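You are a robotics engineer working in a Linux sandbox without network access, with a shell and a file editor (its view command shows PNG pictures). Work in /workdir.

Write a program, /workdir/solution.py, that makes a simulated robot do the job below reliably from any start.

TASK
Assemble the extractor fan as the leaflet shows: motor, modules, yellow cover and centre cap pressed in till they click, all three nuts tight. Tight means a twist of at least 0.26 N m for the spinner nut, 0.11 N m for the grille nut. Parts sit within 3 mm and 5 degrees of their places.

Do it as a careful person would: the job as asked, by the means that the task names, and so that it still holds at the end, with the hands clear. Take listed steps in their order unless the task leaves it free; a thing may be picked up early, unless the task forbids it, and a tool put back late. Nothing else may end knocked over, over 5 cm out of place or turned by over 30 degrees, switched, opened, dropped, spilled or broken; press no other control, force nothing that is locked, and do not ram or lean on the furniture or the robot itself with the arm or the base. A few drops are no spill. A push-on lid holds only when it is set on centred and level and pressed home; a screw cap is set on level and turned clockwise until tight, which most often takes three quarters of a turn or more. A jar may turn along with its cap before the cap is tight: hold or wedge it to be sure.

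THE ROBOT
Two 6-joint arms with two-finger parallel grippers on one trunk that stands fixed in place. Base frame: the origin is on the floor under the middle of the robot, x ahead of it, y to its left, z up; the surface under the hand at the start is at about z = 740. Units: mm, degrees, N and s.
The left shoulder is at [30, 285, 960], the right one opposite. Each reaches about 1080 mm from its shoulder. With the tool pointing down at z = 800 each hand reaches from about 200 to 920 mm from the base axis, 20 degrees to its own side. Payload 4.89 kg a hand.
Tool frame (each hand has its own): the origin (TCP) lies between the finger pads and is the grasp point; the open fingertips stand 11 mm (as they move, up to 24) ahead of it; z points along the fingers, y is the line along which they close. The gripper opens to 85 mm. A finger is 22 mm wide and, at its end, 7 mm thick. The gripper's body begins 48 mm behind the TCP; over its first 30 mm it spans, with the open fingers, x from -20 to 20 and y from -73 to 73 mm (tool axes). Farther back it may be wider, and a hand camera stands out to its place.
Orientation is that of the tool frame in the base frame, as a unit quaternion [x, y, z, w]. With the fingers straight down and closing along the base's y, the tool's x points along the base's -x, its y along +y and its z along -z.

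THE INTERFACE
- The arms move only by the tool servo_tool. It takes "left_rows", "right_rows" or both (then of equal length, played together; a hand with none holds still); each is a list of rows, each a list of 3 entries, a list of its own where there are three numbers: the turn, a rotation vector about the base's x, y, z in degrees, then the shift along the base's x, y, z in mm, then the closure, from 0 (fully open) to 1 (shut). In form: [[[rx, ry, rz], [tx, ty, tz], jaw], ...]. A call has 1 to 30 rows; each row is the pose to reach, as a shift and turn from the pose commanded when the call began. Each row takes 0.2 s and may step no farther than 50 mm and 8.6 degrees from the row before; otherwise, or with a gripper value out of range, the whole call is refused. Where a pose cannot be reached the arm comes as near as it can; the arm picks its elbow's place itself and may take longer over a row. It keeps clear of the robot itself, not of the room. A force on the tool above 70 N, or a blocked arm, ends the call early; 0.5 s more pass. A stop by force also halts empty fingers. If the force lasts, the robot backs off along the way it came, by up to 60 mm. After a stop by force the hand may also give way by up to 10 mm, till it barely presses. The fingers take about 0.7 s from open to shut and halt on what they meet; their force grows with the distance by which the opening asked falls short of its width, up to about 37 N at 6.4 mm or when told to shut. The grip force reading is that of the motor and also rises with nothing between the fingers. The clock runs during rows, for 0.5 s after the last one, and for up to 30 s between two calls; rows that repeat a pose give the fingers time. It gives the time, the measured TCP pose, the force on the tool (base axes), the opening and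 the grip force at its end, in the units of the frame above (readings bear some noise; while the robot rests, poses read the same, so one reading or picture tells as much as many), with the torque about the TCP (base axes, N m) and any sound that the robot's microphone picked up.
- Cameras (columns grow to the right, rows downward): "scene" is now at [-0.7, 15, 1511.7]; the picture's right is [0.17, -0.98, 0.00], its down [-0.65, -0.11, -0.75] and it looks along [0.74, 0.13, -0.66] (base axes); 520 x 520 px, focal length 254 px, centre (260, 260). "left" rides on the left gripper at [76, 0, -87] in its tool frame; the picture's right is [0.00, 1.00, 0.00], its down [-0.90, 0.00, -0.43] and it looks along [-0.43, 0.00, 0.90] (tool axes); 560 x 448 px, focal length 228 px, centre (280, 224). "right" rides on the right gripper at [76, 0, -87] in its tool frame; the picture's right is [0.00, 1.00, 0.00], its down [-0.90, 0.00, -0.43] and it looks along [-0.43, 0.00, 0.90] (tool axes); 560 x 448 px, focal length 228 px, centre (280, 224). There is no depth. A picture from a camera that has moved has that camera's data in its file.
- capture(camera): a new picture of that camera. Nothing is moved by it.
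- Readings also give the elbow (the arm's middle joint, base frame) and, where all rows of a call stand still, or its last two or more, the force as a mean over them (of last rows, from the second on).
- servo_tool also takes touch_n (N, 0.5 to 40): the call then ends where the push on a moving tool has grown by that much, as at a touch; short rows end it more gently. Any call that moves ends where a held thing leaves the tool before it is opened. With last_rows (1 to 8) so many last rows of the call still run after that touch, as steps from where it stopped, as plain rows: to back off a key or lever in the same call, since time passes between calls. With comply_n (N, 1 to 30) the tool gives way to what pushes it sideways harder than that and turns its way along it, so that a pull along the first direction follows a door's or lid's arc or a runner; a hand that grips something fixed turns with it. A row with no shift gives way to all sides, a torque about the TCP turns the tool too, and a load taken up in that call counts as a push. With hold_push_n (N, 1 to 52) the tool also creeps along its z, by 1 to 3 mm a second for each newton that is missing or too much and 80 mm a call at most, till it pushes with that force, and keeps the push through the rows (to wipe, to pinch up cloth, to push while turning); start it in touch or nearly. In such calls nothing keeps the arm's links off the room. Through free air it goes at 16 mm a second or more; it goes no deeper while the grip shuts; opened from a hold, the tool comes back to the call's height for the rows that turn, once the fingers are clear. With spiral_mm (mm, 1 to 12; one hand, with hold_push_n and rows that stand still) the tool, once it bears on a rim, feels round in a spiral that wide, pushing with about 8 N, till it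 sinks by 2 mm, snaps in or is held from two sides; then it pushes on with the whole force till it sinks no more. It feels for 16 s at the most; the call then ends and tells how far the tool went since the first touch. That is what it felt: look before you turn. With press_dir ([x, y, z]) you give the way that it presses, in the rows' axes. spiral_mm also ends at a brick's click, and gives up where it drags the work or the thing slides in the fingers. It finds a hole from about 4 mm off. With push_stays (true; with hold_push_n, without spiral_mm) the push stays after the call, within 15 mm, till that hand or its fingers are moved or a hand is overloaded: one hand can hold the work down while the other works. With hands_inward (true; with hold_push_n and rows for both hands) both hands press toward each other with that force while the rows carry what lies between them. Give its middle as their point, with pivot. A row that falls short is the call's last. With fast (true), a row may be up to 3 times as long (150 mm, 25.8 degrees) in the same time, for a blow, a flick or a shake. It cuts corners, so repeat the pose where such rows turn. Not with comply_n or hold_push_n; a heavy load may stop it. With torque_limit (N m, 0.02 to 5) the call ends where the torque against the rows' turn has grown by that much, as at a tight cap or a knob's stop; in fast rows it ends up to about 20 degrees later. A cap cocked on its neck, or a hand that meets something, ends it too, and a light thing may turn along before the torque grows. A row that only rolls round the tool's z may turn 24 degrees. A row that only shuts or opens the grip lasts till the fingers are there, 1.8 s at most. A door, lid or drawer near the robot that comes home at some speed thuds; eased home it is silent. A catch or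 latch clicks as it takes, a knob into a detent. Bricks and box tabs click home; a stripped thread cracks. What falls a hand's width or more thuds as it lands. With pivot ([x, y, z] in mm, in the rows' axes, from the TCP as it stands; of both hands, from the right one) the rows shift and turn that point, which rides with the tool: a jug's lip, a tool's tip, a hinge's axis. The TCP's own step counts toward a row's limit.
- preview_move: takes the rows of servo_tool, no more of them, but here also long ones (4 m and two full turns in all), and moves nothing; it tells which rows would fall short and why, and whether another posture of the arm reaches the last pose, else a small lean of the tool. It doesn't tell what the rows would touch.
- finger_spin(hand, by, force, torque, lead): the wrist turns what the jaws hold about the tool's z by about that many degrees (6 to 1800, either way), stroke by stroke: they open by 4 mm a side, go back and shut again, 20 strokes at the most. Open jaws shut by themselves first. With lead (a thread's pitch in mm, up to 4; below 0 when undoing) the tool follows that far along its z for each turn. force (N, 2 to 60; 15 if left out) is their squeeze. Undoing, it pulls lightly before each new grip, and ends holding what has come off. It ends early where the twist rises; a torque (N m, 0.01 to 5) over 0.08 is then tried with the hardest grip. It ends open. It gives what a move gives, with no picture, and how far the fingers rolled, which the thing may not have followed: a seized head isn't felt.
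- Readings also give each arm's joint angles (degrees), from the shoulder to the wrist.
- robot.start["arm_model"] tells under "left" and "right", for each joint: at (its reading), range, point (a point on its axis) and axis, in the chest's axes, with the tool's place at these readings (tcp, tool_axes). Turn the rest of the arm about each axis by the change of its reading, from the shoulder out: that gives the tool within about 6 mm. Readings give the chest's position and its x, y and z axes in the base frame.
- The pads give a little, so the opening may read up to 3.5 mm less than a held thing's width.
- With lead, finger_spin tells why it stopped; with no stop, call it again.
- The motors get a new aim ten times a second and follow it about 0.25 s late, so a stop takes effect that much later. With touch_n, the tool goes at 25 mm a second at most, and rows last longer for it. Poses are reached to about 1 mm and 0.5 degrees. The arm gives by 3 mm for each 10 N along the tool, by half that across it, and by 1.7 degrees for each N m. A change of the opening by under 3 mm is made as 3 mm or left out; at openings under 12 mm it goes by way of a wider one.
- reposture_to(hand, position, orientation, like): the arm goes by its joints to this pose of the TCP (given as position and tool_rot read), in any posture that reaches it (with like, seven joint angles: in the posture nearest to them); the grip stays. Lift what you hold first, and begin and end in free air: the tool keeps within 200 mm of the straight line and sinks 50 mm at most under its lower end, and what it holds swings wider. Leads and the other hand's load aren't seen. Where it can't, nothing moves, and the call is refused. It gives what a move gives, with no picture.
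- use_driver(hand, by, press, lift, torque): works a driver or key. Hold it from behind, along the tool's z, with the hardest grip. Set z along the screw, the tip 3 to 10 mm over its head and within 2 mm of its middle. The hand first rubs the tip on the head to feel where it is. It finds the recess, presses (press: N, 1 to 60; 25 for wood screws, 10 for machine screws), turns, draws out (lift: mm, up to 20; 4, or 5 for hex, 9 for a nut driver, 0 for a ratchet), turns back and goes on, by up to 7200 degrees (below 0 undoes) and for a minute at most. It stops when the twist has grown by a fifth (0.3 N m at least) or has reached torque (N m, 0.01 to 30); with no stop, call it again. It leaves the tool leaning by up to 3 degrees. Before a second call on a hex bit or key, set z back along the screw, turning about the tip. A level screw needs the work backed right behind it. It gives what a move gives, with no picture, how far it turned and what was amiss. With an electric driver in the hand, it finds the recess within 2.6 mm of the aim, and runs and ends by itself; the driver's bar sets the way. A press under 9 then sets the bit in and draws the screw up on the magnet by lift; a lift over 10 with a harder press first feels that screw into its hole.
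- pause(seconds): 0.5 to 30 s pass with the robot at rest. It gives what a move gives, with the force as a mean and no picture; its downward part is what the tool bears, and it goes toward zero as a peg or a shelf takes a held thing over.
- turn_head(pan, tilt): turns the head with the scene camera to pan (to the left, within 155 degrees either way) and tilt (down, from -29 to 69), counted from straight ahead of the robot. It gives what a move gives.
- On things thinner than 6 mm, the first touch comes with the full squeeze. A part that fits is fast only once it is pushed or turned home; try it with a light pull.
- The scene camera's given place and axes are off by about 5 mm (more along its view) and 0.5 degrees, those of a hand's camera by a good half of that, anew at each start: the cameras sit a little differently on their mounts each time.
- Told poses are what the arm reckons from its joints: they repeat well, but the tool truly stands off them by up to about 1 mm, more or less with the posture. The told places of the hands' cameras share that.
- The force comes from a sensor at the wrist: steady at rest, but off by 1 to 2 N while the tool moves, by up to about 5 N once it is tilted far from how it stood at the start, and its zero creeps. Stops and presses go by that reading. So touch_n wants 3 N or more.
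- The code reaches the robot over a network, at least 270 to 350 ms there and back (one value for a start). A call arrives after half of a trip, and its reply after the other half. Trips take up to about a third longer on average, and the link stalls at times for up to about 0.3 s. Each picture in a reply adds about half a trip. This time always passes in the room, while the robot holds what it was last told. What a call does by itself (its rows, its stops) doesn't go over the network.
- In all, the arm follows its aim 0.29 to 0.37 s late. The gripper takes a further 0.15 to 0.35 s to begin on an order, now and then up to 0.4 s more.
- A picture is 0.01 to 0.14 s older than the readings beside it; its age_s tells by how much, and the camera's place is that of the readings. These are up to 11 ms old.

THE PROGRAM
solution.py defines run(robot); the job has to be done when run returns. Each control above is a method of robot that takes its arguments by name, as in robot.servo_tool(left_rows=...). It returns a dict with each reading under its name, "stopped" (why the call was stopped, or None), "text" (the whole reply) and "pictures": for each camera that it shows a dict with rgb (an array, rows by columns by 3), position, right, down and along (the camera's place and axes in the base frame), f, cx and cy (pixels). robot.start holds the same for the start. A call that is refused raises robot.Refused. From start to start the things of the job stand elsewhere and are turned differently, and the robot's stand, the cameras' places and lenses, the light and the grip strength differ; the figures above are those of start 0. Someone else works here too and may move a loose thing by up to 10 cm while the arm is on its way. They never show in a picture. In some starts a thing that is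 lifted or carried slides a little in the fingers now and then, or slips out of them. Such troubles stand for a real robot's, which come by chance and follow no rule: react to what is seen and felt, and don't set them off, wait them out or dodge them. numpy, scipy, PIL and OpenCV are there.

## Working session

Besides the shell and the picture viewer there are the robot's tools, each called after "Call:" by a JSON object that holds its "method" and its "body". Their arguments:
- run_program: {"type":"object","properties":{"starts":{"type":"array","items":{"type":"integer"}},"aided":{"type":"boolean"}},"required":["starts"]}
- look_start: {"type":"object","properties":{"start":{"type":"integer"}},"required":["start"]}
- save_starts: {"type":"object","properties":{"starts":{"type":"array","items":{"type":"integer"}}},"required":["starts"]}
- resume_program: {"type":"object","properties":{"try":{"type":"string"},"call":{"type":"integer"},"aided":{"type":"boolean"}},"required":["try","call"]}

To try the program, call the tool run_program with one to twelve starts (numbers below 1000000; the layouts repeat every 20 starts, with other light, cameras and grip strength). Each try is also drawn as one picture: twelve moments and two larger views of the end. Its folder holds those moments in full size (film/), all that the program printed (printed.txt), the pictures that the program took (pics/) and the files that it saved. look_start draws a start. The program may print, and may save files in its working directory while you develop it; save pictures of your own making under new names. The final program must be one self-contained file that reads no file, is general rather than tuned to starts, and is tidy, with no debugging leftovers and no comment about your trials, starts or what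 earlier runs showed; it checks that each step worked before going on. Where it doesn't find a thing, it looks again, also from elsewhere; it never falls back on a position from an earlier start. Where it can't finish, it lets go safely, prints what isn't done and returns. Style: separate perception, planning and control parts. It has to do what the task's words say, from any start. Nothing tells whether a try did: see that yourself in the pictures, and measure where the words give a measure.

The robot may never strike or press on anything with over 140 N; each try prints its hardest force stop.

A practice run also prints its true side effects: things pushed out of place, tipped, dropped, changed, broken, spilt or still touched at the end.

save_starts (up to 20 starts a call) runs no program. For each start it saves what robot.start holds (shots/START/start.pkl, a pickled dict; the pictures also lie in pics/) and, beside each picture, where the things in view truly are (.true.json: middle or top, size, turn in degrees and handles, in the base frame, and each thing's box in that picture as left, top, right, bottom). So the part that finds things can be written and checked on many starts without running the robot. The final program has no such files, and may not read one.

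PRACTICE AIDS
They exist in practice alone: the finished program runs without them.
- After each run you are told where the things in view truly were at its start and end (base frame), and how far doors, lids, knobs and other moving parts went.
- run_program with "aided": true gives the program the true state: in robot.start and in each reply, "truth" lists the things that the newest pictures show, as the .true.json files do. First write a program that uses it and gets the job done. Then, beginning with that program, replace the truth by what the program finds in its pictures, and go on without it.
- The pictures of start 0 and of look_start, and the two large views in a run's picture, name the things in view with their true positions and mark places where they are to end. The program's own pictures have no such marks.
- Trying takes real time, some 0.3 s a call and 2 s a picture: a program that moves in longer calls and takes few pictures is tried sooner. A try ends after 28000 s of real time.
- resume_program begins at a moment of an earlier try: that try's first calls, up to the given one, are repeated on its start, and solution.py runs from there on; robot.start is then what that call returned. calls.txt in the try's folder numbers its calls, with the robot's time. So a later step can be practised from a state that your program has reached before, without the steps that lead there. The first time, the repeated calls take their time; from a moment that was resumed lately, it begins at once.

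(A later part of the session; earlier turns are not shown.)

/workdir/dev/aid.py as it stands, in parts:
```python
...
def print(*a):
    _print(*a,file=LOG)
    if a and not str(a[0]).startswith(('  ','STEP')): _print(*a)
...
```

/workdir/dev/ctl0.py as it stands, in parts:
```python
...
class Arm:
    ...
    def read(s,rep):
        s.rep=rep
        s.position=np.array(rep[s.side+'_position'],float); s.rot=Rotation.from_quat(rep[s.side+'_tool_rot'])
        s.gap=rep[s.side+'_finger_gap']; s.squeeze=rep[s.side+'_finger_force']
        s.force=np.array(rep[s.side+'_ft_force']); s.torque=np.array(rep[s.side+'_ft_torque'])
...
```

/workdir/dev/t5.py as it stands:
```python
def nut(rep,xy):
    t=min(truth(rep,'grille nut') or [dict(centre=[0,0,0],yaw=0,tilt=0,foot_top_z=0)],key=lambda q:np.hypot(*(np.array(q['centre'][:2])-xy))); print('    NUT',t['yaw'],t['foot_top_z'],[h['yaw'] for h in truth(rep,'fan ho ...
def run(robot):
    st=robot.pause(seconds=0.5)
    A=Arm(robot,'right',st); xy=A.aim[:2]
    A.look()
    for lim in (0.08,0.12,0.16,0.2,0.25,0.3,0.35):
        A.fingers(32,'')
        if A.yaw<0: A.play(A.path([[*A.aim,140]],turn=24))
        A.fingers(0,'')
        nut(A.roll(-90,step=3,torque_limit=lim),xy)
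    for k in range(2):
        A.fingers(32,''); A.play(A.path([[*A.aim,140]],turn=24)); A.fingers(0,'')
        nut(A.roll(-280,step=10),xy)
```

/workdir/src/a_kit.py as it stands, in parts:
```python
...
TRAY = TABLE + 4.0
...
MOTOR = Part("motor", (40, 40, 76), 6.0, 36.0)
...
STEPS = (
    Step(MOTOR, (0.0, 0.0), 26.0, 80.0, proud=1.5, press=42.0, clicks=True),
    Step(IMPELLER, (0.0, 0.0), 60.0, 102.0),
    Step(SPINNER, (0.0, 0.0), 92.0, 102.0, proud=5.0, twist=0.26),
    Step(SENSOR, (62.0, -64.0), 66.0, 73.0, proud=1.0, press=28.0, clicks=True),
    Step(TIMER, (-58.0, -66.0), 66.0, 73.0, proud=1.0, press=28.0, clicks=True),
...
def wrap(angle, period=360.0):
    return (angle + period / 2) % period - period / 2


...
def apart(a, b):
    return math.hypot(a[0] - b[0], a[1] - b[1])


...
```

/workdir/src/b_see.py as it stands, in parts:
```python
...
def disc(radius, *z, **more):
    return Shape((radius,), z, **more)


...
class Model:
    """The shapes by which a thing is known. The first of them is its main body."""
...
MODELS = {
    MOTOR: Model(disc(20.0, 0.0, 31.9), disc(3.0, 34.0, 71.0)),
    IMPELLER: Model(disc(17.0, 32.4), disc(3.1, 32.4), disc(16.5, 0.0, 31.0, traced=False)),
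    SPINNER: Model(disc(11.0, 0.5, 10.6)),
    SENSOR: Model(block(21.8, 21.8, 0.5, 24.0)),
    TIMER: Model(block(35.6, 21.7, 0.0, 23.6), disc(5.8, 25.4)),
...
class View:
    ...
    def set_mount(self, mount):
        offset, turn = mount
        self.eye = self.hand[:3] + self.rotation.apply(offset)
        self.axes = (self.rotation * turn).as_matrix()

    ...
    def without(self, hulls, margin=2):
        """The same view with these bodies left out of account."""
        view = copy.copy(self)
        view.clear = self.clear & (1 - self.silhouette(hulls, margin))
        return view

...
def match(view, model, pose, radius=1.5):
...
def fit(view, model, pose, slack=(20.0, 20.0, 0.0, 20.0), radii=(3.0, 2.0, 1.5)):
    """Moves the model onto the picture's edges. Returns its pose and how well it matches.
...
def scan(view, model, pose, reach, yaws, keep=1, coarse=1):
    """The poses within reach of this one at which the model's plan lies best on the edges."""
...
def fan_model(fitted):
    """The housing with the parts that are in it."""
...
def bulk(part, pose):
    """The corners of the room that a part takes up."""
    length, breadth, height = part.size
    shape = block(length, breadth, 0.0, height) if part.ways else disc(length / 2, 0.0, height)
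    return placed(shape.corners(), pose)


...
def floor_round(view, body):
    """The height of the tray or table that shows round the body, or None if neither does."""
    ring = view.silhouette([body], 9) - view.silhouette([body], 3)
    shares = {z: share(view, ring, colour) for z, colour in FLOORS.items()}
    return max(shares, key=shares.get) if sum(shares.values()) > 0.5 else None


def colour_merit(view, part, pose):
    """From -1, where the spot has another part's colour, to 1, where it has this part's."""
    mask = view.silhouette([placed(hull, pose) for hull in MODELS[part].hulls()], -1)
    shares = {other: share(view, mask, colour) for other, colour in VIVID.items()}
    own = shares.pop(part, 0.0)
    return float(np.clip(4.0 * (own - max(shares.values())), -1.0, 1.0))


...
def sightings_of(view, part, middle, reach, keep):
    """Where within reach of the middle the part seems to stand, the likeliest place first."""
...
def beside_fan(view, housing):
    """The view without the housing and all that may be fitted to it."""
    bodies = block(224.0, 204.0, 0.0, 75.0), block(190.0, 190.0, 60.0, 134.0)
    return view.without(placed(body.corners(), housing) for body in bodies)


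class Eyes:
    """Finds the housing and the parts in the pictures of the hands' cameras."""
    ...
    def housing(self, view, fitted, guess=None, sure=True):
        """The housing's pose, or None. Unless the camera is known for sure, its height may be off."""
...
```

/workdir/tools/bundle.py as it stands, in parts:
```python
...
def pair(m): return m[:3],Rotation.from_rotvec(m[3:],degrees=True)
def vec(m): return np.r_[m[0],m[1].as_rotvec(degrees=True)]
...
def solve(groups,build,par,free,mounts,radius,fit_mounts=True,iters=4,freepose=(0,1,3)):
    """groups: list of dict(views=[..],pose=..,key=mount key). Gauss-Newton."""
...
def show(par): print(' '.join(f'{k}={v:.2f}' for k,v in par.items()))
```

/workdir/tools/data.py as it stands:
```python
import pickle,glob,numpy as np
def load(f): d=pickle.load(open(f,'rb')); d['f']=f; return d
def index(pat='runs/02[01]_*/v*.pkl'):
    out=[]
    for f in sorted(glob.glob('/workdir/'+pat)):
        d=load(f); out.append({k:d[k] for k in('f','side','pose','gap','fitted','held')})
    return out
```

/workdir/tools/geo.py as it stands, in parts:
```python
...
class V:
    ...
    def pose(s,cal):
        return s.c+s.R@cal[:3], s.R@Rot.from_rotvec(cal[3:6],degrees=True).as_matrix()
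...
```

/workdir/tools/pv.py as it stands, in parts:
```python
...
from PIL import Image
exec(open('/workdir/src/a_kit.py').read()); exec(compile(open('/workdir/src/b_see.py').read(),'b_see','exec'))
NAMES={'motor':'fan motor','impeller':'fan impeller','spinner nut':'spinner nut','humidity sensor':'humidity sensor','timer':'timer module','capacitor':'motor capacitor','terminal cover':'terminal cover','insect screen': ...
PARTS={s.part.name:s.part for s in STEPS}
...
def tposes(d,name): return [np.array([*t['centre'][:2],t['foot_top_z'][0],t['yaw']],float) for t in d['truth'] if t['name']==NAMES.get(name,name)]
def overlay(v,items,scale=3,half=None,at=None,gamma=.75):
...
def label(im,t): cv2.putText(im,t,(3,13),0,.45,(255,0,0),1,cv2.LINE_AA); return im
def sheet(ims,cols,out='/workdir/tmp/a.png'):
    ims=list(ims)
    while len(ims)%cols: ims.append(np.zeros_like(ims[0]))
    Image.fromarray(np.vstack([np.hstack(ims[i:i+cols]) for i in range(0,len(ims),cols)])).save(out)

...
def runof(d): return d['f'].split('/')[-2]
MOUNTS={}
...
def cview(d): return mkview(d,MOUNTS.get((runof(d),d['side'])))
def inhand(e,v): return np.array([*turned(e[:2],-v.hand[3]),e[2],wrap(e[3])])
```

View /workdir/tmp/a.png

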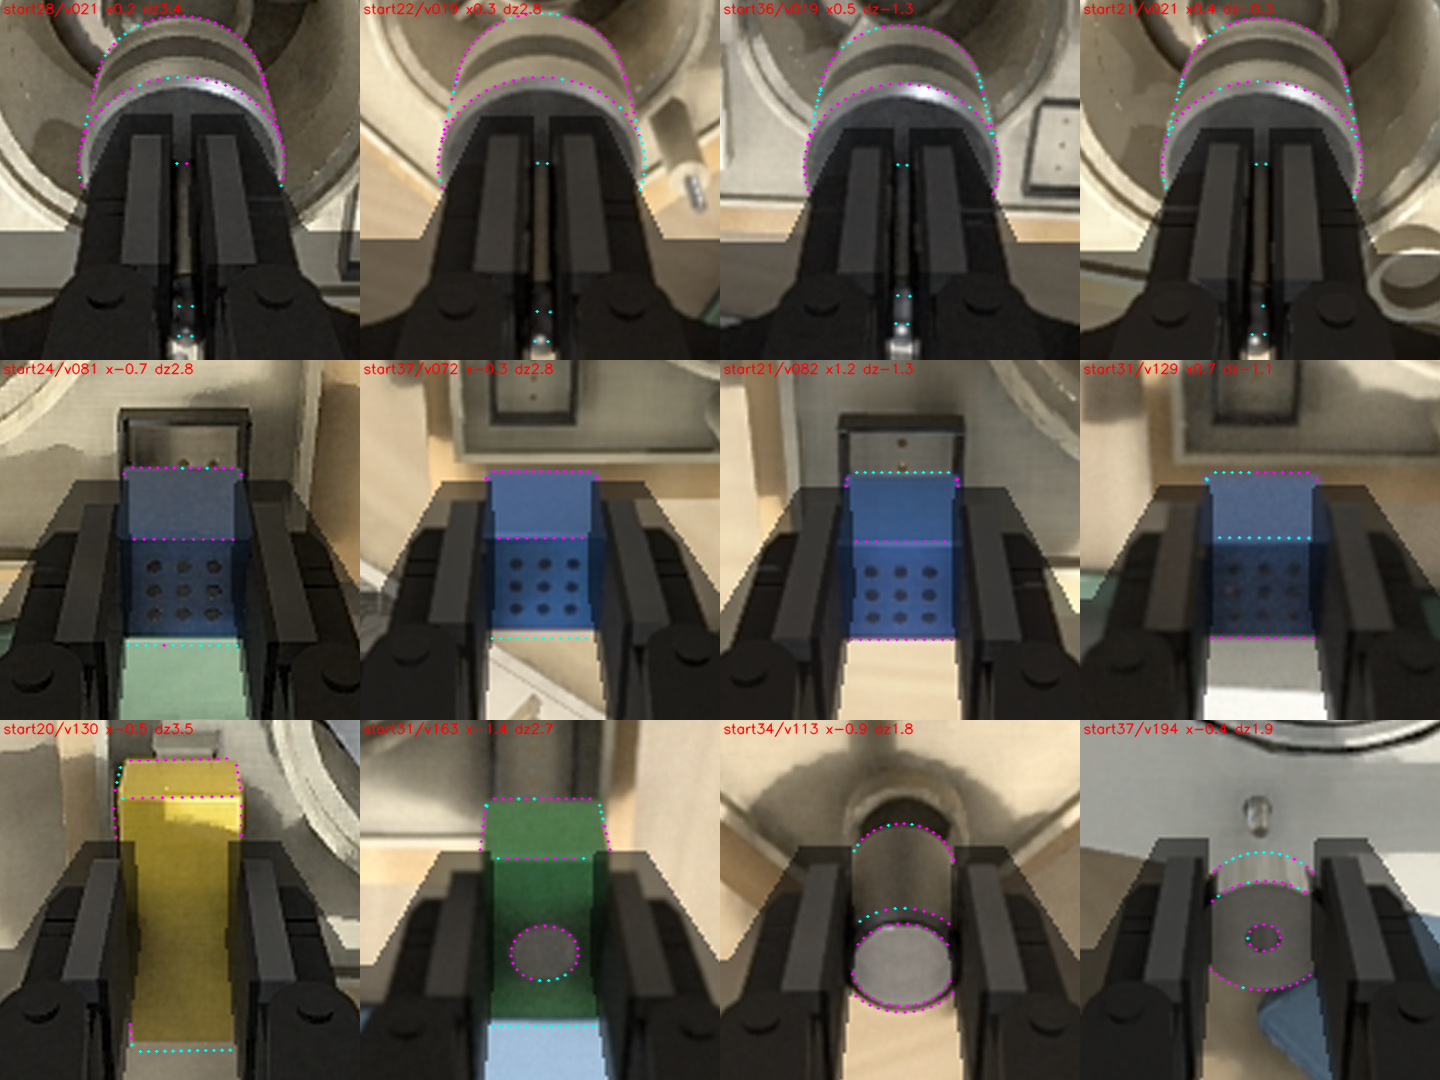

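```bash
cd /workdir && cat tools/bundle.py && cat tmp/t8.py | head -40 && cat tmp/t5.py | head -40
```

```text
from pv import *
import dataclasses
from scipy.sparse import lil_matrix
def observe(v,shapes,pose,radius):
    out=[]
    for k,s in enumerate(shapes):
        if not s.traced: continue
        M=Model.__new__(Model); M.shapes=[dataclasses.replace(q,traced=(j==k)) for j,q in enumerate(shapes)]
        if hasattr(Model,'lie'): M.lie=Model.lie
        m=match(v,M,pose,radius)
        if m is None: continue
        u=(m.points[:,:2]-s.at)/(s.half[0],s.half[-1]); w=(m.points[:,2]-s.z[0])/(s.z[-1]-s.z[0]+1e-9)
        out.append((k,u,w,m))
    return out
PRIOR={}
def pair(m): return m[:3],Rotation.from_rotvec(m[3:],degrees=True)
def vec(m): return np.r_[m[0],m[1].as_rotvec(degrees=True)]
def regen(s,u,w): return np.c_[s.at+u*(s.half[0],s.half[-1]),s.z[0]+w*(s.z[-1]-s.z[0])]
def solve(groups,build,par,free,mounts,radius,fit_mounts=True,iters=4,freepose=(0,1,3)):
    """groups: list of dict(views=[..],pose=..,key=mount key). Gauss-Newton."""
    keys=sorted({g['key'] for g in groups}) if fit_mounts else []
    obs=[]
    for g in groups:
        o=[]
        for v in g['views']: v.set_mount(pair(mounts[g['key']])); o.append(observe(v,build(par),g['pose'],radius))
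        obs.append(o)
    def res(g,o,shapes,mount,pose):
        r=[np.zeros(0)]
        for v,ob in zip(g['views'],o):
            if not ob: continue
            v.set_mount(pair(mount)); P=np.vstack([regen(shapes[k],u,w) for k,u,w,m in ob])
            r.append(((v.project(placed(P,pose))-np.vstack([m.targets for *_,m in ob]))*np.vstack([m.normals for *_,m in ob])).sum(1))
        return np.concatenate(r)
    nf=len(free); npz=len(freepose); N=nf+6*len(keys)+npz*len(groups)
    for it in range(iters):
        H=np.eye(N)*1e-2; b=np.zeros(N); S=build(par); Sd=[build({**par,k:par[k]+.01}) for k in free]; stats={}
        for gi,(g,o) in enumerate(zip(groups,obs)):
            mt=mounts[g['key']]; r=res(g,o,S,mt,g['pose'])
            if not len(r): continue
            st=np.concatenate([m.strengths for ob in o for *_,m in ob]); lab=np.concatenate([[k]*len(u) for ob in o for k,u,w,m in ob])
            J=[(res(g,o,s,mt,g['pose'])-r)/.01 for s in Sd]; idx=list(range(nf))
            if keys:
                J+=[(res(g,o,S,mt+.01*np.eye(6)[j],g['pose'])-r)/.01 for j in range(6)]; idx+=[nf+6*keys.index(g['key'])+j for j in range(6)]
            J+=[(res(g,o,S,mt,g['pose']+.01*np.eye(4)[j])-r)/.01 for j in freepose]; idx+=[nf+6*len(keys)+npz*gi+j for j in range(npz)]
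            J=np.array(J).T; w=st**2/(1+(r/.35)**2); H[np.ix_(idx,idx)]+=J.T@(J*w[:,None]); b[idx]+=J.T@(w*r)
            for k in set(lab): stats.setdefault(k,[]).append(np.c_[r[lab==k],st[lab==k]])
        for j,k in enumerate(keys):
            w=np.array([.1,.1,.1,100,100,1000]); i=np.arange(nf+6*j,nf+6*j+6); H[i,i]+=w; b[i]+=w*(mounts[k]-PRIOR.setdefault(k,mounts[k].copy()))
        d=-np.linalg.solve(H,b)
        for j,k in enumerate(free): par[k]+=d[j]
        for j,k in enumerate(keys): mounts[k]=mounts[k]+d[nf+6*j:nf+6*j+6]
        for gi,g in enumerate(groups): g['pose'][list(freepose)]+=d[nf+6*len(keys)+npz*gi:][:npz]
    return {int(k):(round(float(np.median(np.abs(a[a[:,1]>.5,0]))),2),round(float(np.mean(a[:,1]*np.exp(-.5*(a[:,0]/.7)**2))),2)) for k,a in ((k,np.vstack(a)) for k,a in sorted(stats.items()))}
def show(par): print(' '.join(f'{k}={v:.2f}' for k,v in par.items()))
from pv import *
import json
ims=[]
for n in (8,12,17,11,3,7):
    S=pickle.load(open(f'shots/{n}/start.pkl','rb')); P=S['pictures']['scene']; R=np.array([P['right'],P['down'],P['along']]).T
    x,y=np.meshgrid(np.arange(1250,50,-2.5),np.arange(800,-800,-2.5),indexing='ij'); L=(np.c_[x.ravel(),y.ravel(),np.full(x.size,740)]-P['position'])@R
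    uv=(L[:,:2]/L[:,2:]*P['f']+[P['cx']-.5,P['cy']-.5]).reshape(*x.shape,2).astype(np.float32); im=cv2.remap(P['rgb'],uv,None,cv2.INTER_CUBIC)
    for X in range(200,1201,100): cv2.putText(im,str(X),(2,int((1250-X)/2.5)+3),0,.35,(255,0,255),1); cv2.line(im,(30,int((1250-X)/2.5)),(640,int((1250-X)/2.5)),(255,0,255),1) if X in(300,400) else 0
    ims.append(label(im,str(n)))
sheet(ims,3)
from bundle import *
I=index(); D=[load(i['f']) for i in I if not i['held']]
SPEC={
'motor':(dict(r=20,h=33,rt=18.8,ht=34,sr=3,sh=72),lambda p:[disc(p['r'],0,p['h']),disc(p['sr'],34,p['sh'])]),
'impeller':(dict(r=16,h=32,b=3),lambda p:[disc(p['r'],p['h']),disc(p['b'],p['h'])]),
'spinner nut':(dict(r=11,h=10,z=0),lambda p:[disc(p['r'],p['z'],p['h'])]),
'humidity sensor':(dict(w=22,h=24,z=0),lambda p:[block(p['w'],p['w'],p['z'],p['h'])]),
'timer':(dict(l=36,w=22,h=22,z=0,r=5.5,dz=24,dx=0),lambda p:[block(p['l'],p['w'],p['z'],p['h']),disc(p['r'],p['dz'],at=(p['dx'],0))]),
'capacitor':(dict(r=11,h=31.5,z=0,d=8.6,dz=32),lambda p:[disc(p['r'],p['z'],p['h']),disc(p['d'],p['dz'])]),
'terminal cover':(dict(l=55,w=21,h=17,z=0),lambda p:[block(p['l'],p['w'],p['z'],p['h'])]),
'insect screen':(dict(r=50,h=2.5,co=22,ci=19.5,ch=19.5),lambda p:[disc(p['r'],0,p['h']),disc(p['co'],p['ch']),disc(p['ci'],p['ch'])]),
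'grille':(dict(w=188,h=49,z=0,v=57,hr=3,hx=73,sr=17.5,sh=68),lambda p:[block(p['w'],p['w'],p['z'],p['h']),disc(p['v'],p['h']),disc(p['hr'],p['h'],at=(p['hx'],0)),disc(p['hr'],p['h'],at=(-p['hx'],0)),disc(p['sr'],p['sh'])]),
'grille nut':(dict(r=11.5,h=13,z=0,b=3),lambda p:[disc(p['r'],p['z'],p['h']),disc(p['b'],p['h'])]),
'centre cap':(dict(r=21,h=9.5,z=0),lambda p:[disc(p['r'],p['z'],p['h'])])}
ims=[]; mounts={k:vec(m) for k,m in MOUNTS.items()}
for name in list(SPEC)[int(sys.argv[1])::2]:
    par,build=SPEC[name]; G={}
    for d in D:
        if (runof(d),d['side']) not in mounts: continue
        for t in tposes(d,name):
            if t[2]!=744: continue
            if np.linalg.norm(np.array(d['pic']['position'])-t[:3])>(330 if name!='grille' else 420): continue
            v=cview(d); m=match(v,MODELS[PARTS[name]],t)
            if m and m.shown>.6 and m.score>.2: G.setdefault((runof(d),d['side'],*t[:2]),dict(views=[],pose=t,key=(runof(d),d['side'])))['views'].append(v)
    groups=[g for g in G.values() if len(g['views'])>=2]; fp=(0,1,3) if PARTS[name].ways else (0,1)
    if not groups: groups=list(G.values())
    solve(groups,build,par,[],mounts,3,False,2,fp)
    for r in (2,1.5,1.5): e=solve(groups,build,par,[k for k in par if k not in('rt','ht')],mounts,r,False,2,fp)
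    print(name,len(groups),sum(len(g['views']) for g in groups),e); show(par)
    print('   vs truth',np.mean([g['pose']-min(tposes(g['views'][0].d,name),key=lambda t:apart(t,g['pose'])) for g in groups],0),np.std([g['pose']-min(tposes(g['views'][0].d,name),key=lambda t:apart(t,g['pose'])) for g in groups],0))
    for g in groups[2:6:3]:
        v=min(g['views'],key=lambda v:np.linalg.norm(v.eye-g['pose'][:3])); v.set_mount(pair(mounts[g['key']])); sc={'grille':1,'insect screen':2}.get(name,4)
        ims.append(overlay(v,[(Model(*build(par)),g['pose'])],sc,150/sc,g['pose']+(0,0,PARTS[name].size[2]*.6,0)))
sheet(ims,6,f'tmp/p{sys.argv[1]}.png')
```

```bash
cd /workdir && cat > tmp/t14.py <<'EOF'
from pv import *
R=pickle.load(open('tmp/rowsb.pkl','rb'))
ims=[]
for sv in (True,False):
  for r in [r for r in R if r['e']<4 and r['part']=='motor' and r['survey']==sv][:6]:
    d=load(r['f']); v=cview(d); ims.append(label(overlay(v,[],4 if not sv else 6,half=30 if not sv else 20,at=r['pose']+(0,0,30,0),gamma=1),f"{r['f'][18:-4]} {r['score']:.2f}"))
sheet(ims,6)
EOF
./py tmp/t14.py
```

```text
(no output)
```

View /workdir/tmp/a.png

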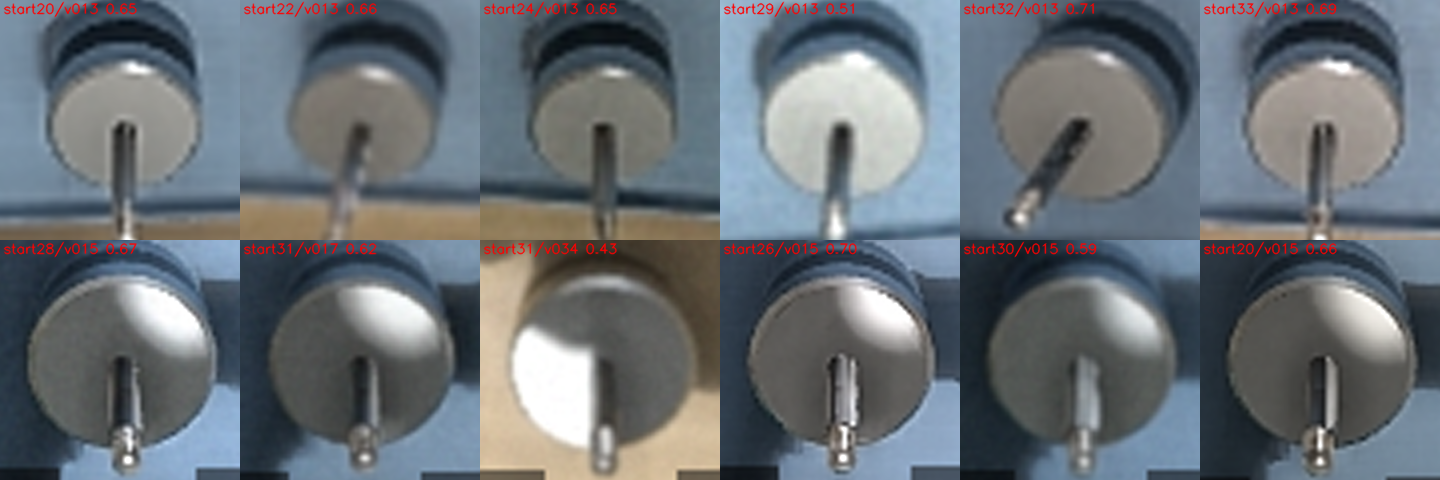

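```bash
cd /workdir && cat > tmp/t15.py <<'EOF'
from bundle import *
I=index(); D=[load(i['f']) for i in I if i['fitted']==0]
par=dict(r=20,h=31.5,z=0,b0=10,b1=20,rb=20.2,rt=18.3,ht=34,sr=3,sh=72)
build=lambda p:[disc(p['r'],p['z'],p['h']),disc(p['rb'],p['b0']),disc(p['rb'],p['b1']),disc(p['rt'],p['ht']),disc(p['sr'],34,p['sh'])]
mounts={k:vec(m) for k,m in MOUNTS.items()}; G={}
for d in D:
    if (runof(d),d['side']) not in mounts: continue
    for t in tposes(d,'motor'):
        if np.linalg.norm(np.array(d['pic']['position'])-t[:3])>420: continue
        v=cview(d); m=match(v,MODELS[MOTOR],t,2.5)
        if m and m.shown>.5 and m.score>.15: G.setdefault((runof(d),d['side'],*t[:3]),dict(views=[],pose=t,key=(runof(d),d['side'])))['views'].append(v)
groups=list(G.values()); print(len(groups))
solve(groups,build,par,[],mounts,3,False,2,(0,1))
for r in (3,2,1.5,1.5): e=solve(groups,build,par,[k for k in par if k not in('ht',)],mounts,r,False,2,(0,1)); show(par); print(e)
ims=[]
for g in groups[:36:3]:
    v=min(g['views'],key=lambda v:np.linalg.norm(v.eye-g['pose'][:3])); v.set_mount(pair(mounts[g['key']]))
    ims.append(overlay(v,[(Model(*build(par)),g['pose'])],3,40,g['pose']+(0,0,25,0)))
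sheet(ims,6)
EOF
./py tmp/t15.py
```

```text
48
r=20.08 h=31.97 z=0.45 b0=12.78 b1=23.35 rb=20.32 rt=18.52 ht=34.00 sr=2.87 sh=71.71
{0: (0.33, 0.67), 1: (0.37, 0.69), 2: (0.61, 0.57), 3: (0.33, 0.69), 4: (0.55, 0.45)}
r=20.11 h=32.07 z=0.56 b0=12.89 b1=23.50 rb=20.34 rt=18.54 ht=34.00 sr=2.81 sh=71.66
{0: (0.24, 0.71), 1: (0.14, 0.79), 2: (0.14, 0.77), 3: (0.23, 0.74), 4: (0.48, 0.5)}
r=20.12 h=32.11 z=0.62 b0=12.92 b1=23.52 rb=20.35 rt=18.54 ht=34.00 sr=2.79 sh=71.64
{0: (0.22, 0.71), 1: (0.13, 0.79), 2: (0.12, 0.77), 3: (0.21, 0.75), 4: (0.47, 0.52)}
r=20.12 h=32.12 z=0.64 b0=12.94 b1=23.54 rb=20.35 rt=18.53 ht=34.00 sr=2.78 sh=71.58
{0: (0.22, 0.71), 1: (0.13, 0.79), 2: (0.12, 0.77), 3: (0.21, 0.75), 4: (0.46, 0.52)}
```

View /workdir/tmp/a.png

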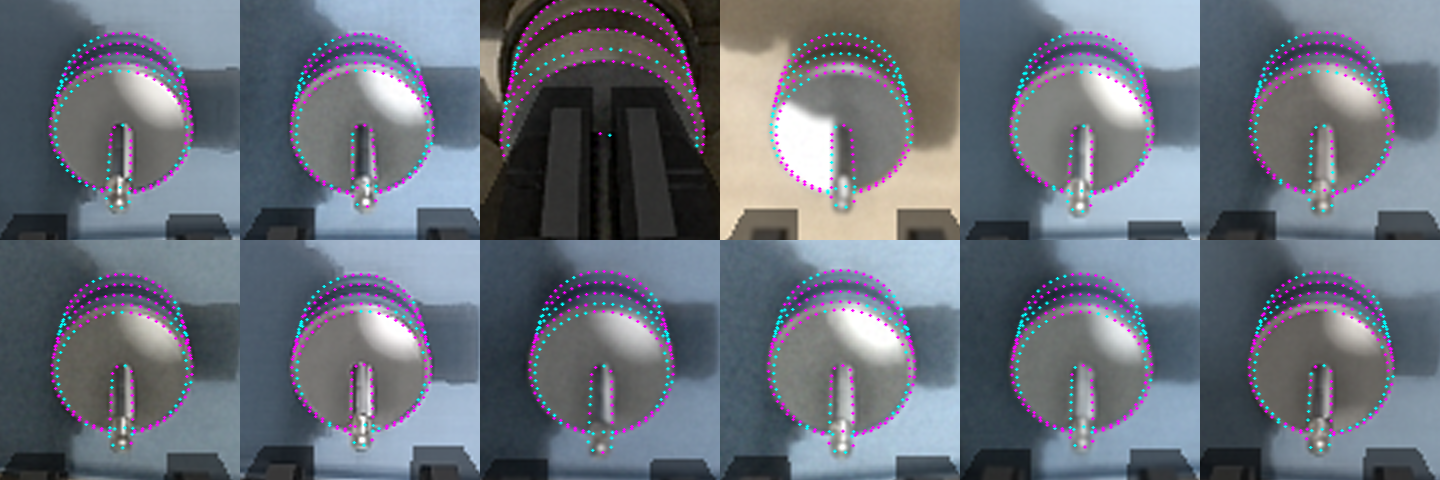

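```bash
cd /workdir && python3 - <<'EOF'
s=open('src/b_see.py').read()
s=s.replace("    MOTOR: Model(disc(20.0, 0.0, 31.9), disc(3.0, 34.0, 71.0)),\n","    MOTOR: Model(disc(20.1, 0.6, 32.1), disc(20.3, 12.9), disc(20.3, 23.5), disc(18.5, 34.0),\n                 disc(2.8, 34.0, 71.6)),\n")
open('src/b_see.py','w').write(s)
EOF
cat > tmp/ev.py <<'EOF'
from pv import *
# evaluation of Eyes on saved views: ev.py k mode [glob]
k=int(sys.argv[1]); mode=sys.argv[2]; I=index(*sys.argv[3:4]); E=Eyes(); rows=[]
def yerr(a,b,part): return wrap(a-b,360/part.ways) if part.ways else 0
for i in I[k::2]:
    if (runof(i),i['side']) not in MOUNTS: continue
    survey=not i['held'] and i['pose'][2]>960 and abs(i['pose'][3])<1
    close=not i['held'] and i['pose'][2]<880
    if not dict(S=survey,C=close,H=bool(i['held']) and i['held']!='grille')[mode]: continue
    d=load(i['f']); v=cview(d); H=tposes(d,'fan housing'); h=H[0] if H else np.array([0,0,740,0.]); wanted={s.part for s in STEPS[d['fitted']:]}
    t0=time.time()
    if mode=='S':
        S=E.survey(v,wanted,h); dt=time.time()-t0
        for part in wanted:
            T=[t for t in tposes(d,part.name) if t[2]<750]
            for s in S:
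                if s.part is part:
                    e=min([apart(s.pose,t) for t in T],default=999); o=min([(apart(s.pose,t['centre']),t['name']) for t in d['truth'] if 'centre' in t])
                    rows.append(dict(f=d['f'],part=part.name,e=e,score=s.score,other=o,pose=s.pose,dt=dt))
            for t in T:
                m=match(beside_fan(v,h),MODELS[part],t)
                if m and m.shown>.7 and np.abs(t-v.hand)[:2].max()<200 and not any(s.part is part and apart(s.pose,t)<6 for s in S): print('missed',d['f'][14:],part.name,t,round(m.score,2))
    elif mode=='C':
        part=STEPS[d['fitted']].part; T=sorted([t for t in tposes(d,part.name) if t[2]<750],key=lambda t:apart(t,v.hand))
        s=E.part(v,part,v.hand,wanted,h); dt=time.time()-t0
        if s is None or not T: print('none',d['f'][14:],part.name,T[:1],s); continue
        e=inhand(s.pose-T[0],v); e[3]=yerr(s.pose[3],T[0][3],part)
        rv=max([(o.score,r.name) for r in PARTS.values() if r is not part for o in sightings_of(beside_fan(v,h),r,s.pose,8.,1)],default=(0,''))
        rows.append(dict(f=d['f'],part=part.name,e=e,score=s.score,rival=rv,dt=dt))
    else:
        part=PARTS[d['held']]; T=sorted(tposes(d,part.name),key=lambda t:apart(t,v.hand))
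        if not H: continue
        w=v.without([bulk(part,T[0])]); p=E.housing(w,STEPS[:d['fitted']],h+(2,-2,0,1.5)); dt=time.time()-t0
        if p is None: print('none',d['f'][14:],part.name); continue
        m=match(w,fan_model(STEPS[:d['fitted']]),p); e=p-h; e[3]=wrap(e[3])
        rows.append(dict(f=d['f'],part=part.name,e=e,score=m.score,shown=m.shown,dt=dt))
pickle.dump(rows,open(f'tmp/ev{mode}{k}.pkl','wb'))
EOF
cat > tmp/evs.py <<'EOF'
from pv import *
mode=sys.argv[1]; R=sum([pickle.load(open(f'tmp/ev{mode}{k}.pkl','rb')) for k in(0,1)],[])
q=lambda a:np.percentile(a,[0,10,50]).round(2).tolist()
for n in PARTS:
    r=[x for x in R if x['part']==n]
    if not r: continue
    if mode=='S':
        T=[x for x in r if x['e']<6]; F=sorted([x for x in r if x['e']>=6],key=lambda x:-x['score'])
        print(n,len(T),T and q([x['score'] for x in T]),'err',T and np.percentile([x['e'] for x in T],[50,100]),'false',len(F),[(round(float(x['score']),2),x['other'][1][-8:] if x['other'][0]<35 else x['f'][14:]) for x in F[:4]],'dt',round(max(x['dt'] for x in r),1))
    else:
        e=np.array([x['e'] for x in r]); print(n,len(r),q([x['score'] for x in r]),'mean',e.mean(0),'std',e.std(0),'max',np.abs(e).max(0),max([(round(float(x['rival'][0]-x['score']),2),x['rival'][1]) for x in r]) if mode=='C' else q([x['shown'] for x in r]),'dt',round(max(x['dt'] for x in r),1))
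EOF
for m in S C H; do (./py tmp/ev.py 0 $m & ./py tmp/ev.py 1 $m; wait); ./py tmp/evs.py $m; done
```

```text
motor 10 [0.6, 0.6, 0.69] err [1.01 1.78] false 12 [(0.49, 'ntre cap'), (0.46, 'ntre cap'), (0.46, 'ntre cap'), (0.45, 'ntre cap')] dt 6.0
impeller 18 [0.74, 0.83, 0.91] err [1.36 2.57] false 17 [(0.49, '020_start20/v013.pkl'), (0.48, 'an motor'), (0.48, 'impeller'), (0.47, '021_start24/v003.pkl')] dt 6.0
spinner nut 15 [0.76, 0.86, 0.88] err [0.95 2.23] false 29 [(0.67, 'apacitor'), (0.61, 'apacitor'), (0.61, 'apacitor'), (0.57, 'apacitor')] dt 6.0
humidity sensor 24 [0.6, 0.75, 0.79] err [0.93 2.44] false 5 [(0.68, 'r module'), (0.48, 'al cover'), (0.44, 'y sensor'), (0.43, 'al cover')] dt 6.0
timer 27 [0.8, 0.83, 0.87] err [1.1  2.64] false 1 [(0.42, 'al cover')] dt 6.0
capacitor 16 [0.49, 0.61, 0.75] err [1.02 2.29] false 9 [(0.51, 'ille nut'), (0.51, 'ille nut'), (0.5, 'ille nut'), (0.44, 'ille nut')] dt 6.0
terminal cover 29 [0.6, 0.7, 0.87] err [1.26 5.69] false 34 [(0.71, 'al cover'), (0.69, 'al cover'), (0.67, 'al cover'), (0.66, 'al cover')] dt 6.0
grille nut 42 [0.64, 0.73, 0.79] err [1.07 2.8 ] false 18 [(0.67, 'apacitor'), (0.62, 'apacitor'), (0.59, 'apacitor'), (0.53, 'apacitor')] dt 6.0
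centre cap 27 [0.43, 0.79, 0.9] err [1.02 5.97] false 20 [(0.71, 'an motor'), (0.71, 'an motor'), (0.67, 'an motor'), (0.67, 'an motor')] dt 6.0
none 020_start28/v159.pkl insect screen [array([510., 320., 744., -90.])] None
none 020_start31/v226.pkl insect screen [array([710., 439., 744., -90.])] None
none 021_start21/v160.pkl grille [array([ 848.,  401.,  744., -100.])] None
none 021_start26/v153.pkl grille [array([ 777.,  400.,  744., -100.])] None
none 021_start27/v140.pkl insect screen [array([560., 270., 744., -90.])] None
none 021_start29/v170.pkl grille [array([675., 420., 744., -90.])] None
none 021_start30/v154.pkl insect screen [array([555., 291., 744., -94.])] None
none 021_start32/v149.pkl grille [array([673., 347., 744., -89.])] None
none 021_start36/v180.pkl grille [array([902., 353., 744., -96.])] None
none 021_start37/v150.pkl grille [array([675., 370., 744., -90.])] None
none 020_start20/v139.pkl insect screen [array([556., 453., 744., -88.])] None
none 020_start28/v170.pkl grille [array([675., 320., 744., -90.])] None
none 020_start31/v034.pkl motor [array([534., 136., 740., -89.])] None
none 021_start24/v217.pkl centre cap [array([ 782., -154.,  744.,  -96.])] None
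none 021_start27/v151.pkl grille [array([725., 270., 744., -90.])] None
none 021_start30/v113.pkl capacitor [array([ 674., -439.,  744.,  -89.])] None
none 021_start30/v165.pkl grille [array([720., 280., 744., -94.])] None
none 021_start32/v138.pkl insect screen [array([508., 344., 744., -89.])] None
none 021_start33/v172.pkl grille [array([725., 420., 744., -90.])] None
none 021_start34/v158.pkl grille [array([ 808.,  447.,  744., -100.])] None
none 021_start36/v169.pkl insect screen [array([738., 370., 744., -96.])] None
none 021_start37/v139.pkl insect screen [array([510., 370., 744., -90.])] None
motor 15 [0.56, 0.58, 0.65] mean [0.13 0.1  0.   0.  ] std [0.54 0.57 0.   0.  ] max [1.23 1.31 0.   0.  ] (-0.05, 'centre cap') dt 1.2
impeller 17 [0.6, 0.72, 0.84] mean [ 0.21 -1.38  0.    0.  ] std [0.54 0.49 0.   0.  ] max [1.14 2.36 0.   0.  ] (-0.38, 'centre cap') dt 1.7
spinner nut 16 [0.77, 0.79, 0.84] mean [0.25 0.01 0.   0.  ] std [0.36 0.45 0.   0.  ] max [1.04 0.89 0.   0.  ] (-0.77, '') dt 1.6
humidity sensor 18 [0.65, 0.69, 0.73] mean [ 0.12 -0.24  0.    0.36] std [0.86 1.54 0.   0.77] max [2.76 6.29 0.   1.47] (-0.65, '') dt 1.4
timer 18 [0.73, 0.76, 0.8] mean [ 0.   -0.2   0.    0.06] std [0.48 0.47 0.   0.39] max [1.11 1.42 0.   0.76] (-0.73, '') dt 1.3
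capacitor 16 [0.71, 0.79, 0.84] mean [-0.02  0.17  0.    0.  ] std [0.58 0.4  0.   0.  ] max [1.35 0.81 0.   0.  ] (-0.23, 'grille nut') dt 1.2
terminal cover 18 [0.73, 0.85, 0.91] mean [0.38 0.7  0.   0.07] std [1.15 2.53 0.   0.39] max [ 4.71 10.96  0.    0.73] (-0.73, '') dt 1.8
insect screen 7 [0.55, 0.55, 0.57] mean [-0.5   0.17  0.    0.  ] std [0.44 0.34 0.   0.  ] max [1.26 0.68 0.   0.  ] (0.01, 'impeller') dt 0.9
grille 4 [0.43, 0.43, 0.61] mean [ 1.31  0.32 -2.   -0.78] std [1.28 0.84 2.   1.42] max [2.95 1.69 4.   3.23] (-0.43, '') dt 0.7
grille nut 31 [0.64, 0.74, 0.8] mean [-0.    0.14  0.    0.  ] std [0.55 0.39 0.   0.  ] max [1.36 1.05 0.   0.  ] (-0.64, '') dt 0.2
centre cap 14 [0.73, 0.8, 0.84] mean [ 0.07 -0.02  0.    0.  ] std [0.42 0.45 0.   0.  ] max [0.77 0.82 0.   0.  ] (-0.24, 'impeller') dt 0.1
motor 32 [0.62, 0.65, 0.73] mean [-0.04 -0.03  0.   -0.04] std [0.4  0.52 0.   0.35] max [1.21 1.23 0.   0.85] [0.49, 0.72, 0.76] dt 1.5
impeller 35 [0.57, 0.65, 0.71] mean [ 0.01 -0.13  0.    0.02] std [0.4  0.47 0.   0.29] max [1.19 1.09 0.   0.8 ] [0.55, 0.56, 0.58] dt 1.4
spinner nut 15 [0.63, 0.7, 0.75] mean [-0.07  0.    0.   -0.06] std [0.42 0.53 0.   0.38] max [1.02 1.03 0.   0.86] [0.76, 0.76, 0.78] dt 1.0
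humidity sensor 36 [0.57, 0.6, 0.68] mean [-0.03 -0.05  0.    0.01] std [0.54 0.43 0.   0.31] max [1.51 0.98 0.   0.52] [0.34, 0.54, 0.75] dt 2.3
timer 30 [0.58, 0.6, 0.65] mean [ 0.03 -0.1   0.   -0.2 ] std [0.44 0.45 0.   0.28] max [0.83 0.97 0.   0.77] [0.36, 0.51, 0.63] dt 2.0
capacitor 44 [0.57, 0.64, 0.69] mean [-0.03 -0.14  0.   -0.05] std [0.41 0.39 0.   0.25] max [1.41 0.89 0.   0.56] [0.5, 0.56, 0.61] dt 2.4
terminal cover 30 [0.55, 0.56, 0.64] mean [-0.03 -0.12  0.   -0.02] std [0.46 0.48 0.   0.25] max [0.84 1.16 0.   0.56] [0.4, 0.62, 0.67] dt 2.0
insect screen 15 [0.65, 0.67, 0.72] mean [ 0.03 -0.16  0.   -0.07] std [0.52 0.4  0.   0.23] max [1.55 0.9  0.   0.7 ] [0.47, 0.5, 0.51] dt 1.0
grille nut 28 [0.6, 0.66, 0.72] mean [ 0.14 -0.04  0.   -0.06] std [0.49 0.58 0.   0.31] max [1.86 1.34 0.   0.65] [0.71, 0.72, 0.74] dt 0.7
centre cap 13 [0.76, 0.81, 0.84] mean [ 0.26  0.09  0.   -0.05] std [0.33 0.71 0.   0.29] max [0.78 1.19 0.   0.52] [0.62, 0.62, 0.65] dt 0.5
```

```bash
cd /workdir && cat > tmp/t16.py <<'EOF'
from pv import *
ims=[]
for f in '020_start28/v159 020_start31/v226 021_start21/v160 021_start26/v153 021_start29/v170 020_start31/v034 021_start24/v217 021_start30/v113'.split():
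    d=load('/workdir/runs/'+f+'.pkl'); v=cview(d); part=STEPS[d['fitted']].part; H=tposes(d,'fan housing'); v=beside_fan(v,H[0]) if H else v
    t=sorted(tposes(d,part.name),key=lambda t:apart(t,v.hand))[0]; M=MODELS[part]
    p,m=fit(v,M,t); large=M.radius>40; yaws=np.arange(0.0, 360.0 / part.ways, 3.0 if large else 7.5) if part.ways else [0.0]
    s=scan(v,M,np.array([*v.hand[:2],TRAY,0]),12,yaws,1,1+large)[0]; s2=scan(v,M,np.array([*v.hand[:2],TRAY,0]),120,yaws,4,1+large)
    print(f,part.name,t,p,round(m.score,2),round(m.shown,2),floor_round(v,bulk(part,p)),colour_merit(v,part,p),s,s2[0])
    ims.append(label(overlay(v,[(M,p)],1),f))
sheet(ims,3)
EOF
./py tmp/t16.py
```

```text
020_start28/v159 insect screen [510. 320. 744. -90.] [509.56 320.76 744.   -89.44] 0.61 0.95 744.0 0.0 [509.7  321.68 744.     0.  ] [509.7  321.68 744.     0.  ]
020_start31/v226 insect screen [710. 439. 744. -90.] [709.97 438.91 744.   -90.15] 0.52 0.96 744.0 0.0 [710.4 438.7 744.    0. ] [710.4 438.7 744.    0. ]
021_start21/v160 grille [ 848.  401.  744. -100.] [848.1  401.12 744.   -99.77] 0.85 0.87 740.0 -0.0005704608253855068 [848.2 401.2 744.   81. ] [848.2 401.2 744.   81. ]
021_start26/v153 grille [ 777.  400.  744. -100.] [ 776.69  399.45  744.   -100.03] 0.83 0.86 740.0 0.0 [777.1 400.4 744.   81. ] [777.1 400.4 744.   81. ]
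021_start29/v170 grille [675. 420. 744. -90.] [674.86 420.29 744.   -89.85] 0.81 0.86 740.0 0.0 [675.  420.4 744.   90. ] [675.  420.4 744.   90. ]
020_start31/v034 motor [534. 136. 740. -89.] [534.39 135.12 740.   -92.7 ] 0.54 1.0 740.0 0.0 [531.49 134.96 744.     0.  ] [531.49 134.96 744.     0.  ]
021_start24/v217 centre cap [ 782. -154.  744.  -96.] [ 779.02 -155.79  744.    -95.04] 0.95 0.47 744.0 0.0 [ 708.27 -209.1   744.      0.  ] [ 779.44 -156.23  744.      0.  ]Traceback (most recent call last):
  File "/workdir/tmp/t16.py", line 8, in <module>
    print(f,part.name,t,p,round(m.score,2),round(m.shown,2),floor_round(v,bulk(part,p)),colour_merit(v,part,p),s,s2[0])
                                ^^^^^^^
AttributeError: 'NoneType' object has no attribute 'score'
```

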